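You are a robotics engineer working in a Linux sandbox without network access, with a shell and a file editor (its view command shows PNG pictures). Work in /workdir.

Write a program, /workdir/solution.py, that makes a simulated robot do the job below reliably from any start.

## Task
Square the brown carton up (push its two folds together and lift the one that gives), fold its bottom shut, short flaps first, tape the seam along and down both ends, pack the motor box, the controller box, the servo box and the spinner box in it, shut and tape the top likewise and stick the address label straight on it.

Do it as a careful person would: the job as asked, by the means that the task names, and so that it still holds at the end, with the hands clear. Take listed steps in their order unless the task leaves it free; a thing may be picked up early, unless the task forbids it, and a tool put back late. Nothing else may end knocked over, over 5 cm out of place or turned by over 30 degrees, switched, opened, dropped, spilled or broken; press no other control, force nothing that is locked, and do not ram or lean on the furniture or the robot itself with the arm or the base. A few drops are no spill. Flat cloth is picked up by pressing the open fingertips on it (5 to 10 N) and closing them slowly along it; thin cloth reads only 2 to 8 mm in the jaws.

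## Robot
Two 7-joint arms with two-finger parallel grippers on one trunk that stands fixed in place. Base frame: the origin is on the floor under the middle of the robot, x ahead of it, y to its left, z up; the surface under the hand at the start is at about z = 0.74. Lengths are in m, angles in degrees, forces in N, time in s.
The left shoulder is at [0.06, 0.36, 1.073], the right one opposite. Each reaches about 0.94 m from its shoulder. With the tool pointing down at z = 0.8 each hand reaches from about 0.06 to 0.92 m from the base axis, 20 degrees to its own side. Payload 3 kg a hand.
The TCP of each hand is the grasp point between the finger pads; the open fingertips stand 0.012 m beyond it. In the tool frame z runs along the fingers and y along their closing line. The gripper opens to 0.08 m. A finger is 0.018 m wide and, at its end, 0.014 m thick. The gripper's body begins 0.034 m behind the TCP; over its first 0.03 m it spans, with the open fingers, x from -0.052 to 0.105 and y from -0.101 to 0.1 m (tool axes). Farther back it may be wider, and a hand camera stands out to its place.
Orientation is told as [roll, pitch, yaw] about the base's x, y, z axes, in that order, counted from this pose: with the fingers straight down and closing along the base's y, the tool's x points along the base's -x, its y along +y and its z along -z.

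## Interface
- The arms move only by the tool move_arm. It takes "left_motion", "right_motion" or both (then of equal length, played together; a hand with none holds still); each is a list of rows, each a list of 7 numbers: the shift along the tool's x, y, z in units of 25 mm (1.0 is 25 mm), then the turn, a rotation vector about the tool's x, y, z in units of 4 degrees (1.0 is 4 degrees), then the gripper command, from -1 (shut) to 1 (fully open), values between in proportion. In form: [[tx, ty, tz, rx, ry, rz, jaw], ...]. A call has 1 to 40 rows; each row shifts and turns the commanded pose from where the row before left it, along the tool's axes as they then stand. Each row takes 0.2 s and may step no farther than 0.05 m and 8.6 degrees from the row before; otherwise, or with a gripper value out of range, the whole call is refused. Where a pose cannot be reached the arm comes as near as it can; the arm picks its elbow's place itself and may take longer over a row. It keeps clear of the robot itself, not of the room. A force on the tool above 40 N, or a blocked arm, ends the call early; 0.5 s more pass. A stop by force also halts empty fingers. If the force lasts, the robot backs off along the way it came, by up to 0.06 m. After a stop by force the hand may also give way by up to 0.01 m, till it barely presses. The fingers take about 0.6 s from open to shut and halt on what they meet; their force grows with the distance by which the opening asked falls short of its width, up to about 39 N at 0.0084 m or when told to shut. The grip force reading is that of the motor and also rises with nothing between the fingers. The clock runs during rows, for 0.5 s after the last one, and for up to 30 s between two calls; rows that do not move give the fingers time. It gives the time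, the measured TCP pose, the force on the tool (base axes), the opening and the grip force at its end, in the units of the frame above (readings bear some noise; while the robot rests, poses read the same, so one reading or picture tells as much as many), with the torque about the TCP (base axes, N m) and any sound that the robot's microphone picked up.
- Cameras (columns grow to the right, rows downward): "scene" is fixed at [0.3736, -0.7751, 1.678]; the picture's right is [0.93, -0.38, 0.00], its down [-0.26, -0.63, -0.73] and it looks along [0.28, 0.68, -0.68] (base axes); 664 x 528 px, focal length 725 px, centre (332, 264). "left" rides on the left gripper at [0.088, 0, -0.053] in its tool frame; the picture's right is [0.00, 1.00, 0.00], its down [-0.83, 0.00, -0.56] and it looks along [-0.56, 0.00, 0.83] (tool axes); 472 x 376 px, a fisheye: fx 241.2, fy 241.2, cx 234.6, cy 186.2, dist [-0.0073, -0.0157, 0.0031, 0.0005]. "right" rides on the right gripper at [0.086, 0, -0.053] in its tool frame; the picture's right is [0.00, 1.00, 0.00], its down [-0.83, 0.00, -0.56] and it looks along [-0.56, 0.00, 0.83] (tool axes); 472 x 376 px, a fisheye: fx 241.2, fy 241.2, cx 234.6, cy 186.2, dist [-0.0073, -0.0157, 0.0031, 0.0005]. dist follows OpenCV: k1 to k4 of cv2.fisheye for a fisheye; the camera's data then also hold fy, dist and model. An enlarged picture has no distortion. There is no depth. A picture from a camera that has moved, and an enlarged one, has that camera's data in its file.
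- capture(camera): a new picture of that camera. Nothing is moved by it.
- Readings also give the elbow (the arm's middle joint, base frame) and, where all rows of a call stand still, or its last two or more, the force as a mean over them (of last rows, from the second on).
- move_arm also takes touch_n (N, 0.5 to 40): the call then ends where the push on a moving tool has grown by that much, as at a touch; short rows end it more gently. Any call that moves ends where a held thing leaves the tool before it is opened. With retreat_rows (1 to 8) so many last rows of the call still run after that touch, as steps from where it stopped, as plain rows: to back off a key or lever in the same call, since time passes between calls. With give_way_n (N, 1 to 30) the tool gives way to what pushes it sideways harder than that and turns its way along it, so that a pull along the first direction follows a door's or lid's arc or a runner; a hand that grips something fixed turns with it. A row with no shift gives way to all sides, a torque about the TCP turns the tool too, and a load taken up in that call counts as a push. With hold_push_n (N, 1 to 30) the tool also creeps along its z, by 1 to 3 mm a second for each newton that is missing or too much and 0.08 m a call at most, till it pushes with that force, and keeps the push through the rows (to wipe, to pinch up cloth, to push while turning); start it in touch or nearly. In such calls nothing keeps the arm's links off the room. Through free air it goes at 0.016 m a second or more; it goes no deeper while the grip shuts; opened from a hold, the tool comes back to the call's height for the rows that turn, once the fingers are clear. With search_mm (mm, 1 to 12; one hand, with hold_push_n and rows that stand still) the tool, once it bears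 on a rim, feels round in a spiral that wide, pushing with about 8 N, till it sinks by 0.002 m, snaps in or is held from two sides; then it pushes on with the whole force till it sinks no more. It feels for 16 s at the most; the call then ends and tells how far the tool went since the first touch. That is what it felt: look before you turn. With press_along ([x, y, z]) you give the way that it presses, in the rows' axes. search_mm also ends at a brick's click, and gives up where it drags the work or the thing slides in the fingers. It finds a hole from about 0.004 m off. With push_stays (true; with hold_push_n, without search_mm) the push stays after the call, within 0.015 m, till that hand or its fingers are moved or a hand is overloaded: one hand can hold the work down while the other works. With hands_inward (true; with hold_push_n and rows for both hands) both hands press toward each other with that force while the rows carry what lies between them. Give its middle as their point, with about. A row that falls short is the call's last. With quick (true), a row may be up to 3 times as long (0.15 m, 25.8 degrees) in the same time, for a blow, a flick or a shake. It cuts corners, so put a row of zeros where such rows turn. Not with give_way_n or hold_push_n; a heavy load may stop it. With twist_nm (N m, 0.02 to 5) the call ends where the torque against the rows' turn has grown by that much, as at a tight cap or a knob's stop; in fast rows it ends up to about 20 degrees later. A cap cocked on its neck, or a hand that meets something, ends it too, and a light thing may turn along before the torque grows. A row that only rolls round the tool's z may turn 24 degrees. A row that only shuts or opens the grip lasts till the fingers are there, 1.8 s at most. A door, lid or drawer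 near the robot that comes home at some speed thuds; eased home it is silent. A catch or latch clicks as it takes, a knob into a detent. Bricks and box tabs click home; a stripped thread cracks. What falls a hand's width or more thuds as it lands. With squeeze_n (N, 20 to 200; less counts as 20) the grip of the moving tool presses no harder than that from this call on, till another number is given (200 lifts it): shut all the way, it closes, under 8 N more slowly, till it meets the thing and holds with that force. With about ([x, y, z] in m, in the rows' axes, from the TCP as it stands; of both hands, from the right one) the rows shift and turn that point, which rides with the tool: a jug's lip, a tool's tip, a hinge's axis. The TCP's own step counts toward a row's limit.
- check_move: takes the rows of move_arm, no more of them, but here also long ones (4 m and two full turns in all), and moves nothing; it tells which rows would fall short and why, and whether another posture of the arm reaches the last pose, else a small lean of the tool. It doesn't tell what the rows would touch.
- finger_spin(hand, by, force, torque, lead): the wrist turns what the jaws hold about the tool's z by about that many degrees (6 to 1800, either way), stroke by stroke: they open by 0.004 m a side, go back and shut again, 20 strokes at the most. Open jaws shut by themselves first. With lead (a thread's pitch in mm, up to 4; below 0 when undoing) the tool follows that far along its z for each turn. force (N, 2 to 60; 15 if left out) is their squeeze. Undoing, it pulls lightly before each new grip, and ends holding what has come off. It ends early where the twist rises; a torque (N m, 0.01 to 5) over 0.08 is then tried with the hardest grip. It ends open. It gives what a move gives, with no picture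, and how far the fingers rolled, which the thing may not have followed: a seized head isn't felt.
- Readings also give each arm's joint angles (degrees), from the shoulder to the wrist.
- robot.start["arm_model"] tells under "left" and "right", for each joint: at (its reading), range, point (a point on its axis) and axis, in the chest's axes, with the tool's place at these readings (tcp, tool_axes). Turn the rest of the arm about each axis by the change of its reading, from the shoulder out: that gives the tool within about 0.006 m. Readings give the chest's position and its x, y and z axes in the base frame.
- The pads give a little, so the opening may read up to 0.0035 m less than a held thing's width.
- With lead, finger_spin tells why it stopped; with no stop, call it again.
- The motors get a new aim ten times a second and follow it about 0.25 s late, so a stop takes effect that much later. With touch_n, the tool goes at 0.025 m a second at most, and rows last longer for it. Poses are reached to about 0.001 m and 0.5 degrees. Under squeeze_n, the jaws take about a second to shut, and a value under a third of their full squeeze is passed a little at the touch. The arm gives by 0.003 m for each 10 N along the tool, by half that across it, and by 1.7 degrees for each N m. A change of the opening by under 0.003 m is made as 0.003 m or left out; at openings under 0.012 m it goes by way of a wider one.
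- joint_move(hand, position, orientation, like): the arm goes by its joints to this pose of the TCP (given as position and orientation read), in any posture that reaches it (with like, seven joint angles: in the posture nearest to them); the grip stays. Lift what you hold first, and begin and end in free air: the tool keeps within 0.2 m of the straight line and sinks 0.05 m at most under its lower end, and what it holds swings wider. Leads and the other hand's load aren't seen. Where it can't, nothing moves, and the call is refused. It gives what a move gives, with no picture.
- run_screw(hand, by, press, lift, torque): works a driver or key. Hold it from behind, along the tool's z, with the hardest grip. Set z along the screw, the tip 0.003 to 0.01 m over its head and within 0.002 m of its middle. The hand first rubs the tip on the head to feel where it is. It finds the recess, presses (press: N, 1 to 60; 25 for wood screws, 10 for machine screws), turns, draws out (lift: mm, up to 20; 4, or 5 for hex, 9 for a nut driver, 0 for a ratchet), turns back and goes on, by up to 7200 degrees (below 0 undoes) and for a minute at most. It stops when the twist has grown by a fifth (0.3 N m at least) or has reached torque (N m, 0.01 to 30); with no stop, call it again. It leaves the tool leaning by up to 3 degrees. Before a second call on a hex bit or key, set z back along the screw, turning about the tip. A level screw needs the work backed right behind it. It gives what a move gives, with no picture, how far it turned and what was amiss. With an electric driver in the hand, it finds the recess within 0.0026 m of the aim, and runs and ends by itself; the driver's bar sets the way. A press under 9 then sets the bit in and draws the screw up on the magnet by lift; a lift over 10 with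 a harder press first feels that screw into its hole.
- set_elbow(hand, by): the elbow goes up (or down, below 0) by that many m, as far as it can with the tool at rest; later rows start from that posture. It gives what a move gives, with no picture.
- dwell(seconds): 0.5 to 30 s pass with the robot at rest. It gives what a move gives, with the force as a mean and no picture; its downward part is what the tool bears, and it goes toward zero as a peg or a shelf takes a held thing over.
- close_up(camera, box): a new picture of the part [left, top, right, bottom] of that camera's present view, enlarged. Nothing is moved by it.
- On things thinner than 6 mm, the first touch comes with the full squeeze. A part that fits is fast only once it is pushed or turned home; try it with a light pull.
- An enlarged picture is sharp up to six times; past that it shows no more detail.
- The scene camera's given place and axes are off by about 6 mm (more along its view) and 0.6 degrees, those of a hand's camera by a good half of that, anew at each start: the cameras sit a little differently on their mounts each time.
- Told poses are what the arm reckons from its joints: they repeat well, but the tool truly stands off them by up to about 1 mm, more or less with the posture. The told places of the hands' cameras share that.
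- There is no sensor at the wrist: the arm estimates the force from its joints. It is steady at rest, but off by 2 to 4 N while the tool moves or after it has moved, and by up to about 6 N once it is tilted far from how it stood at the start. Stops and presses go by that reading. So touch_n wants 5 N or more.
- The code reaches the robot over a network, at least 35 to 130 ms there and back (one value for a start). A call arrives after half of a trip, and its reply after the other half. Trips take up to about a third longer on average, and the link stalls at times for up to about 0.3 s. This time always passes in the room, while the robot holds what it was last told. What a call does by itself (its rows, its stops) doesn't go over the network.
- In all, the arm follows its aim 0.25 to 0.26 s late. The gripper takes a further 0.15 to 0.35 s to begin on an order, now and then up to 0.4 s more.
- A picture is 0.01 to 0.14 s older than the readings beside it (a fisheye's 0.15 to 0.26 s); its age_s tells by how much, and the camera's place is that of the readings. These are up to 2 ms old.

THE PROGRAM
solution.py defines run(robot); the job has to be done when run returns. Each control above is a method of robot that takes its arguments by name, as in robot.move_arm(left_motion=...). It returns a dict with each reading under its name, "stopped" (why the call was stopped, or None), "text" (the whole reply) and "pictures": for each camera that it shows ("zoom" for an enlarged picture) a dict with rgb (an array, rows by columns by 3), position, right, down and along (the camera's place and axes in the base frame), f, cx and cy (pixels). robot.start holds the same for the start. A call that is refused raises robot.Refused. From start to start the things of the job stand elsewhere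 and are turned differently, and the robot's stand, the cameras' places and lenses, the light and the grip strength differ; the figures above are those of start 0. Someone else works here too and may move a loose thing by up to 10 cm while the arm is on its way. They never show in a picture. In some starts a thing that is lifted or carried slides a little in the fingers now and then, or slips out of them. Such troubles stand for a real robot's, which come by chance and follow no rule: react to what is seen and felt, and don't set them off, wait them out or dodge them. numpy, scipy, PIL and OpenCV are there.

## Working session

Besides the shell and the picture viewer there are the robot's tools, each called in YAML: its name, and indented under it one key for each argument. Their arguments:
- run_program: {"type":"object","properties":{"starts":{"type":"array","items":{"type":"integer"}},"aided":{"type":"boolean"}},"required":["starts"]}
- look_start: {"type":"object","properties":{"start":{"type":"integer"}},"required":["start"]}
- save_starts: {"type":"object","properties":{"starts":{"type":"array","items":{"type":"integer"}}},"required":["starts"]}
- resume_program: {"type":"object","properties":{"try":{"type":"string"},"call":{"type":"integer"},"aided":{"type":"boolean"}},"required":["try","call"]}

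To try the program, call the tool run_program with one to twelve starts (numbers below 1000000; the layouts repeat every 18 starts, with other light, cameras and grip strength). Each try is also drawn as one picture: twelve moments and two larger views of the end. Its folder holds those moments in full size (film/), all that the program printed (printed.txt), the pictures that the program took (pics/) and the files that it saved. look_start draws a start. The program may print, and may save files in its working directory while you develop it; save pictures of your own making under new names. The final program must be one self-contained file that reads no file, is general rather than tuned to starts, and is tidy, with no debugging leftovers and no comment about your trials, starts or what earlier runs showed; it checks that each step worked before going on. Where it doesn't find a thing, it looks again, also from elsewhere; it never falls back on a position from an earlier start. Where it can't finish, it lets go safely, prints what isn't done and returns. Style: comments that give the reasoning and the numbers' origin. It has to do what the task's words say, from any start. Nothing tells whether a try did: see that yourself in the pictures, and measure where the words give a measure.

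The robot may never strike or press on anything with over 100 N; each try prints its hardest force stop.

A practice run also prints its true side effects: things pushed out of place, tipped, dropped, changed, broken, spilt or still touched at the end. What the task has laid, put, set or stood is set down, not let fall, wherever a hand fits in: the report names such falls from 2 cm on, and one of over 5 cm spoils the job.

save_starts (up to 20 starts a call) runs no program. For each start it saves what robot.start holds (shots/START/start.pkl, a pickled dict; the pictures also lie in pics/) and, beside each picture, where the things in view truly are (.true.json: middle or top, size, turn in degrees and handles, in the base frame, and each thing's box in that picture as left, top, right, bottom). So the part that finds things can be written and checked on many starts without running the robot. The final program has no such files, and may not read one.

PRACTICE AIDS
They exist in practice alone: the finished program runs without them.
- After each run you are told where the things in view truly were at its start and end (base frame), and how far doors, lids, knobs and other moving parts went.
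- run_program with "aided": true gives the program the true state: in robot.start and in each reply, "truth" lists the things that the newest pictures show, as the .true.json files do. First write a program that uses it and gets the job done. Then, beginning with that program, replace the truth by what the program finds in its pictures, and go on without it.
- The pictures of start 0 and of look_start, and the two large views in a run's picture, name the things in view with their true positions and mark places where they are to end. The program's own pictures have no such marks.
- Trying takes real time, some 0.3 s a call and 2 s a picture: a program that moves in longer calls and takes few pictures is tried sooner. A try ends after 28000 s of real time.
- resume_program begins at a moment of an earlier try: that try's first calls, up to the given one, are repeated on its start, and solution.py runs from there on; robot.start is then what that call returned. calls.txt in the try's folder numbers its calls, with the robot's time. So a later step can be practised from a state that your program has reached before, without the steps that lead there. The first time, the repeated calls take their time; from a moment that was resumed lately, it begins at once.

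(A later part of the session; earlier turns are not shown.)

View /workdir/v/a.png

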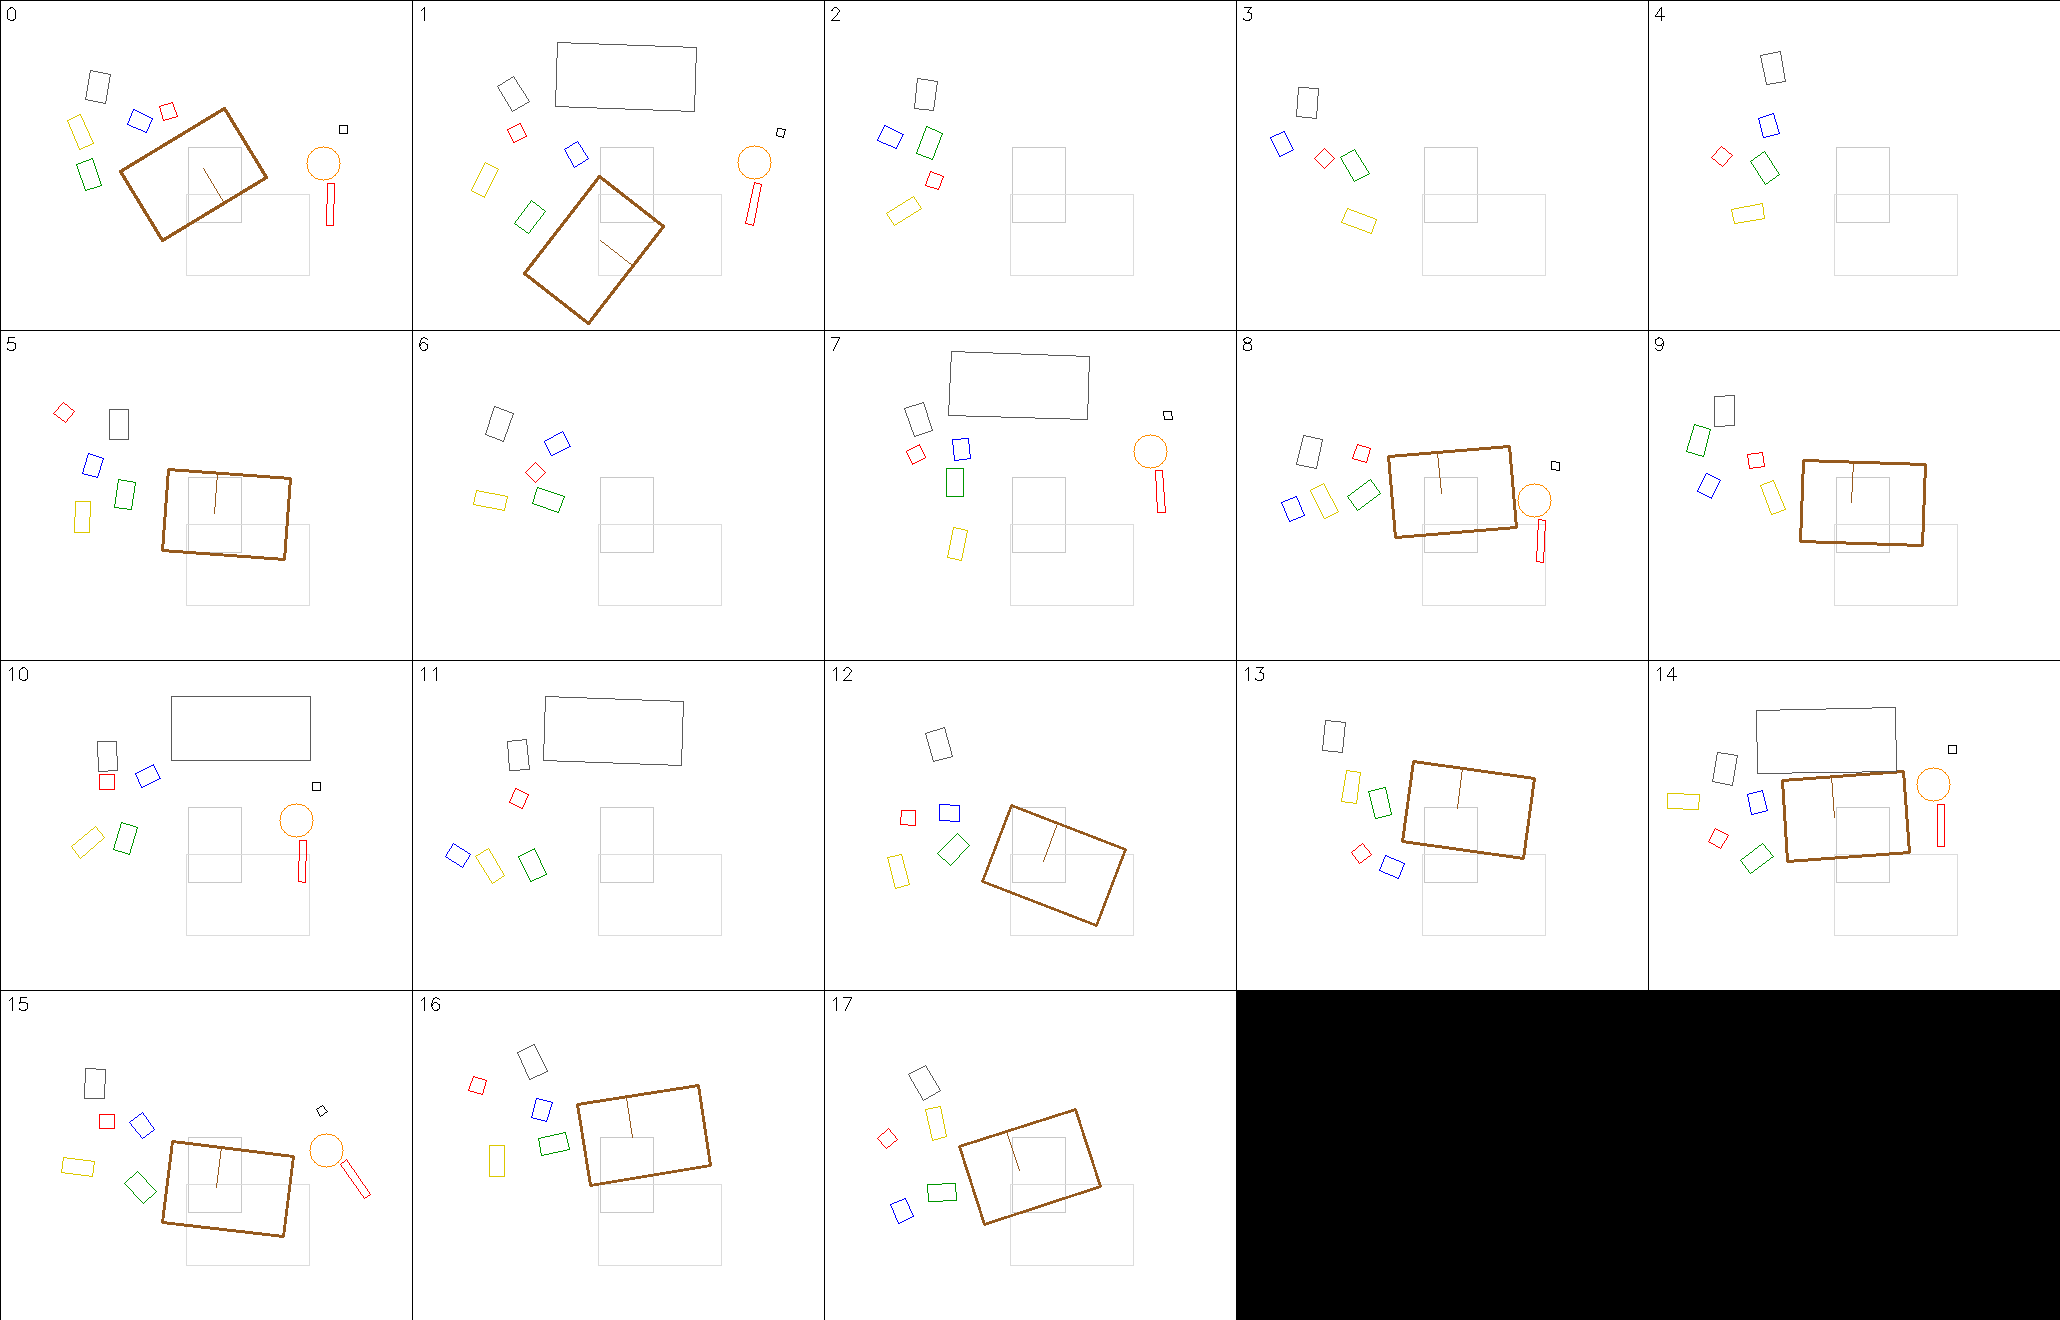

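```bash
cd /workdir; for n in 018 020 023 024; do echo "== $n"; cut -c1-150 runs/${n}_start15/log.txt | sed 's/ q[-0-9,]* E[-0-9,]*//g; s/ e[-0-9,]*//g' | head -34; done
```

```text
== 018
[1] L 464,53,855 F-1,-0,0 w29 R 466,-318,867 F1,0,-1 w80  | kb=0 kt=0 kw=178 fb=0 ft=0 lb=0 lt=0 lw=2 C465,-76,742 y-90 t0
[2] L 465,53,774 F-0,-1,-1 w29 R 466,-318,786 F2,-1,0 w80  | kb=0 kt=0 kw=178 fb=0 ft=0 lb=0 lt=0 lw=2 C465,-76,742 y-90 t0
[3] L 464,49,755 F-1,-1,2 w29 R 467,-315,767 F1,-1,1 w80  | kb=0 kt=0 kw=178 fb=0 ft=0 lb=0 lt=0 lw=2 C465,-76,742 y-90 t0
[4] L 466,41,756 F-2,28,6 w29 R 467,-299,767 F1,-29,-1 w80  | kb=0 kt=0 kw=177 fb=0 ft=0 lb=0 lt=0 lw=2 C466,-77,742 y-90 t0
[5] L 466,41,756 F-3,29,7 w29 R 468,-298,776 F2,-29,-1 w80  | kb=0 kt=0 kw=174 fb=0 ft=0 lb=0 lt=0 lw=5 C466,-77,742 y-90 t0
[6] L 466,42,756 F-2,25,6 w29 R 467,-297,783 F2,-25,-0 w80  | kb=0 kt=0 kw=171 fb=0 ft=0 lb=0 lt=0 lw=8 C466,-77,742 y-90 t0
[7] L 465,43,755 F1,15,4 w29 R 467,-294,799 F1,-15,-2 w80  | kb=0 kt=0 kw=165 fb=0 ft=0 lb=0 lt=0 lw=14 C466,-76,742 y-90 t0
[8] L 465,43,756 F-1,7,2 w29 R 467,-292,810 F1,-8,-1 w80  | kb=0 kt=0 kw=162 fb=0 ft=0 lb=0 lt=0 lw=17 C466,-76,743 y-90 t1
[9] L 465,46,755 F-0,4,-1 w29 R 467,-282,833 F2,-8,-1 w80  | kb=0 kt=0 kw=155 fb=0 ft=0 lb=0 lt=0 lw=24 C466,-74,744 y-90 t1
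[10] L 465,47,755 F0,4,-1 w29 R 467,-258,864 F2,-8,2 w80  | kb=0 kt=0 kw=138 fb=0 ft=0 lb=0 lt=0 lw=41 C466,-74,742 y-90 t0
[11] L 465,49,757 F-0,4,-1 w29 R 466,-228,889 F1,-8,4 w80  | kb=0 kt=0 kw=121 fb=0 ft=0 lb=0 lt=0 lw=58 C466,-74,744 y-90 t1
[12] L 465,50,757 F0,5,-1 w29 R 466,-203,902 F0,-8,9 w80  | kb=0 kt=0 kw=110 fb=0 ft=0 lb=0 lt=0 lw=69 C466,-74,746 y-90 t2
[13] L 465,50,758 F2,3,-2 w29 R 467,-171,911 F-0,-7,12 w80  | kb=0 kt=0 kw=96 fb=0 ft=0 lb=0 lt=0 lw=83 C465,-75,746 y-90 t3
[14] R 466,-170,911 F0,-3,2 w80 STOP row 1 (right hand): the force on the tool changed by as much as  | kb=0 kt=0 kw=96 fb=0 ft=0 lb=0 lt=0 l
[15] R 466,-170,912 F1,-4,9 w80  | kb=0 kt=0 kw=96 fb=0 ft=0 lb=0 lt=0 lw=83 C465,-74,746 y-90 t2
[0.001  0.0009 0.0035]
[17] L 464,60,767 F0,-4,-0 w29  | kb=0 kt=0 kw=99 fb=0 ft=0 lb=0 lt=0 lw=81 rt=0 C465,-74,742 y-90 t0
[18] L 465,150,828 F-0,-3,0 w29  | kb=0 kt=0 kw=99 fb=0 ft=0 lb=0 lt=0 lw=81 rt=0 C465,-74,742 y-90 t0
[19] L 464,199,959 F0,-0,0 w29  | kb=0 kt=0 kw=99 fb=0 ft=0 lb=0 lt=0 lw=81 rt=0 C465,-74,742 y-90 t0
[20] R 466,-152,914 F0,-4,8 w80  | kb=0 kt=0 kw=92 fb=0 ft=0 lb=0 lt=0 lw=87 rt=0 C465,-74,742 y-90 t0
[21] R 466,-125,912 F0,-2,12 w80  | kb=0 kt=0 kw=81 fb=0 ft=0 lb=0 lt=0 lw=98 rt=0 C465,-74,742 y-90 t0
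[22] R 466,-98,907 F0,1,13 w79  | kb=0 kt=0 kw=71 fb=0 ft=0 lb=0 lt=0 lw=108 rt=0 C465,-74,742 y-90 t0
[23] R 466,-74,896 F-0,3,12 w79  | kb=0 kt=0 kw=60 fb=0 ft=0 lb=0 lt=0 lw=119 rt=0 C465,-74,742 y-90 t0
[24] R 465,-54,876 F1,-2,1 w80  | kb=0 kt=0 kw=46 fb=0 ft=0 lb=0 lt=0 lw=133 rt=0 C464,-83,742 y-90 t0
[25] R 468,-39,871 F-3,-10,29 w80  | kb=0 kt=0 kw=45 fb=0 ft=0 lb=0 lt=0 lw=135 rt=0 C466,-72,742 y-90 t0
[27] R 465,-54,880 F1,1,-1 w80  | kb=0 kt=0 kw=49 fb=0 ft=0 lb=0 lt=0 lw=131 rt=0 C464,-79,742 y-90 t0
[28] R 465,-76,895 F2,0,-1 w80  | kb=0 kt=0 kw=59 fb=0 ft=0 lb=0 lt=0 lw=120 rt=0 C465,-79,742 y-90 t0
[29] R 465,-100,906 F1,1,-1 w80  | kb=0 kt=0 kw=69 fb=0 ft=0 lb=0 lt=0 lw=111 rt=0 C465,-79,742 y-90 t0
[30] R 465,-125,912 F1,-1,-0 w80  | kb=0 kt=0 kw=78 fb=0 ft=0 lb=0 lt=0 lw=101 rt=0 C465,-79,742 y-90 t0
[31] R 465,-152,914 F-0,0,2 w80  | kb=0 kt=0 kw=89 fb=0 ft=0 lb=0 lt=0 lw=90 rt=0 C465,-79,742 y-90 t0
[32] R 466,-202,962 F0,-0,-2 w80  | kb=0 kt=0 kw=98 fb=0 ft=0 lb=0 lt=0 lw=81 rt=0 C465,-79,742 y-90 t0
[33]dwell L 464,199,958 F0,-2,0 w29 R 466,-202,962 F0,-0,-2 w80  | kb=0 kt=0 kw=98 fb=0 ft=0 lb=0 lt=0 lw=81 rt=0 C465,-79,742 y-90 t
[35]dwell L 464,199,958 F0,-2,0 w29 R 466,-202,962 F0,-0,-2 w80  | kb=0 kt=0 kw=98 ft=0 lb=0 lt=0 lw=81 rb=0 rt=0 C465,-79,742 y-90 t
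== 020
[1]jm L 465,98,972 F1,-3,1 w29  | kb=0 kt=0 kw=98 ft=0 lb=0 lt=0 lw=81 rb=0 rt=0 rw=81 C465,-79,742 y-90 t0
[2]jm R 465,-278,973 F-1,1,-1 w80  | kb=0 kt=0 kw=98 fb=0 lb=0 lt=0 lw=81 rb=0 rt=0 rw=81 C465,-79,742 y-90
[3] L 465,67,822 F2,-2,2 w44 R 466,-248,822 F-2,-2,-1 w45  | kb=0
[4] L 465,41,823 F2,-1,1 w44 R 465,-222,822 F-0,-2,-0 w45  | kb
[5] L 466,37,822 F1,8,4 w45 R 466,-218,822 F-0,-12,0 w45  | kb=0 
[6] L 465,38,907 F2,7,0 w44 R 466,-218,907 F-1,-10,-3 w45  | kb=0 k
[7] L 446,47,904 F2,10,2 w44 R 446,-208,904 F-1,-12,-1 w45  |
[9] L 447,47,865 F2,8,3 w44 R 446,-208,865 F-1,-11,1 w45  | k
[10] L 445,52,866 F2,-1,1 w44 R 445,-213,865 F-2,1,-0 w45  | 
[11] L 445,88,866 F3,-1,2 w44 R 445,-248,866 F-1,2,-0 w45  | kb
[12] L 445,101,1005 F3,-2,0 w44 R 445,-265,1032 F-2,1,-1 w45
== 023
[1] L 451,150,930 F2,-2,-0 w44 R 445,-300,930 F-2,0,-0 w45  | lw=76 C=366,-61,864,y-89,t90
[2]jm L 440,120,1050 F0,-3,-1 w44  | 
[3] L 440,120,1050 F-0,-2,-0 w79  | 
[4]jm R 440,-280,1050 F0,-1,-2 w45  | 
[5] R 440,-280,1050 F-0,-1,-2 w80  | 
[7] L 421,108,1022 F1,-0,0 w79 R 461,-265,1022 F0,-0,-0 w80  | 
[8] L 421,108,972 F-1,-1,2 w79 R 461,-265,971 F1,-2,1 w80  | 
[9] L 421,85,972 F0,2,0 w79 R 460,-242,973 F1,-3,1 w80  | lb=10 lw=83 rb=8 C=364,-68,864,y-89,t90
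[10] L 421,74,972 F0,6,1 w79 R 461,-232,972 F1,-7,0 w79  | lb=14 lw=91 rb=15 C=364,-83,864,y-88,t90
[11] L 421,65,968 F-1,6,2 w79 R 461,-221,969 F1,-6,1 w79  | lb=25 lw=93 rb=25 C=365,-85,864,y-88,t90
[12] L 422,54,962 F0,4,2 w79 R 461,-211,963 F1,-6,2 w79  | lb=38 rb=39 C=365,-86,864,y-88,t90
[13] L 422,47,955 F1,1,8 w79 R 461,-205,955 F0,-1,7 w80  | lb=49 rb=49
[14] L 422,46,941 F-1,-3,7 w80 R 462,-204,940 F-1,2,8 w80  | kb=-1 fb=-1 lb=64 rb=64
[15] L 422,46,929 F-0,-5,9 w80 R 462,-203,929 F1,2,8 w80  | kb=-2 fb=-2 lb=79 rb=79
[17] L 421,48,952 F0,0,-0 w79 R 461,-206,952 F1,-2,-2 w80  | lb=53 rb=52 C=364,-85,864,y-88,t90
[18] L 421,53,1012 F1,-1,-0 w79 R 461,-210,1012 F-0,-1,-2 w80  | lb=38 lw=92 rb=38 C=364,-86,864,y-87,t90
[19] L 421,48,952 F1,-1,3 w79 R 461,-206,952 F0,1,3 w80  | lb=52 rb=52
[20] L 422,46,928 F-0,-5,8 w80 R 462,-204,928 F1,2,6 w80  | lb=80 rb=80
[21] L 422,46,921 F-1,-5,9 w80 R 462,-203,922 F1,4,8 w80  | fb=-1 lb=91 rb=91
[22] L 422,46,914 F-0,-4,8 w80 R 462,-204,914 F2,3,7 w80  | lb=107 rb=106
[23] L 422,47,907 F0,-1,9 w79 R 462,-205,907 F0,-2,7 w80  | lb=123 rb=122
[24] L 421,49,902 F-2,-1,8 w80 R 462,-206,903 F3,-0,8 w80  | lb=132 rb=131
[25] L 421,48,922 F-1,0,-1 w80 R 461,-205,922 F2,-0,0 w80  | kb=-1 lb=91 lw=88 rb=89 C=363,-78,864,y-88,t90
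[26] L 421,48,951 F0,-1,-1 w79 R 461,-206,952 F0,-0,-1 w80  | lb=67 rb=67
[27] L 421,73,1012 F-2,-1,-1 w79 R 461,-231,1012 F1,-1,-2 w80  | 
[28] L 422,73,1022 F0,-2,-1 w79 R 461,-231,1022 F0,-1,-2 w80  | 
[29] L 420,173,1071 F-1,-2,-0 w79 R 461,-331,1071 F0,-1,-1 w80  | 
== 024
[1]jm L 518,-79,1052 F-0,-0,1 w79  | kb=-1 fb=-1 lb=67 lw=88 rb=67 C=363,-78,864,y-88,t90
[2] L 518,-79,1052 F-0,0,2 w50  | 
[3] L 518,-78,973 F-2,-2,1 w50  | 
[4] L 518,-78,972 F-2,-2,0 w3  | kb=0 lw=87 C=364,-78,864,y-88,t90
[5]dwell L 518,-78,972 F-2,-2,0 w3 R 460,-331,1072 F1,-0,-1 w80  | 
[6] L 530,-2,972 F2,-1,1 w3  | C=524,-155,864,y0,t90
[7] L 530,-2,972 F1,-0,1 w50  | C=525,-155,864,y0,t90
[8] L 530,-2,1052 F0,-1,-1 w50  | 
[9]jm L 530,72,1010 F-0,-4,1 w50  | 
[10] L 530,72,1010 F-1,-3,1 w60  | 
[11]jm R 530,-232,1010 F-2,-1,-1 w80  | ft=1
[12] R 530,-232,1010 F-2,-1,-0 w60  | 
[14] L 530,32,979 F0,-2,1 w60 R 530,-192,980 F-0,-2,-0 w60  | 
[15] L 530,12,979 F0,-2,-0 w60 R 530,-171,980 F-1,-1,-1 w60  | kb=1 fb=1 lw=88 C=525,-157,864,y0,t90
[16] L 530,8,980 F0,2,2 w60 R 530,-167,980 F0,-5,-1 w60  | kb=5 fb=5 lw=89 C=528,-157,864,y0,t90
[17] L 530,5,979 F-2,7,3 w60 R 531,-165,980 F0,-10,1 w60  | kb=7 fb=7 lw=90 C=529,-157,864,y0,t90
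[18] L 533,4,979 F-5,27,8 w60 R 533,-165,979 F-2,-28,7 w60  | C=530,-157,864,y0,t90
[20] L 535,5,980 F-1,3,3 w60 R 534,-166,980 F1,-6,-0 w60 STOP row 2 (left hand): the force on the tool passed its limit at 56  | 
```

```bash
cd /workdir; ls runs/052_start6 runs/052_start6/film | head -40; grep -h "^wall" runs/05[12]*/log.txt; ls runs/052_start1/*.txt; cat runs/052_start1/printed.txt | head
```

```text
runs/052_start6:
calls.txt
film
film.png
log.txt
pics
printed.txt
shots.pkl
solution.py

runs/052_start6/film:
00_0s.png
01_6s.png
02_20s.png
03_26s.png
04_31s.png
05_44s.png
06_49s.png
07_61s.png
08_66s.png
09_72s.png
10_85s.png
11_88s.png
wall 0.542 leaf 0.9205000000000001 -0.057999999999999774 [0.918, -0.047, 0.873]
wall 0.6380000000000001 leaf 0.9245000000000001 0.05800000000000036 [0.907, 0.061, 0.873]
wall 0.554 leaf 0.9685000000000001 -0.0819999999999998 None
wall 0.548 leaf 0.9965000000000002 -0.04199999999999976 None
runs/052_start1/calls.txt
runs/052_start1/log.txt
runs/052_start1/printed.txt
```

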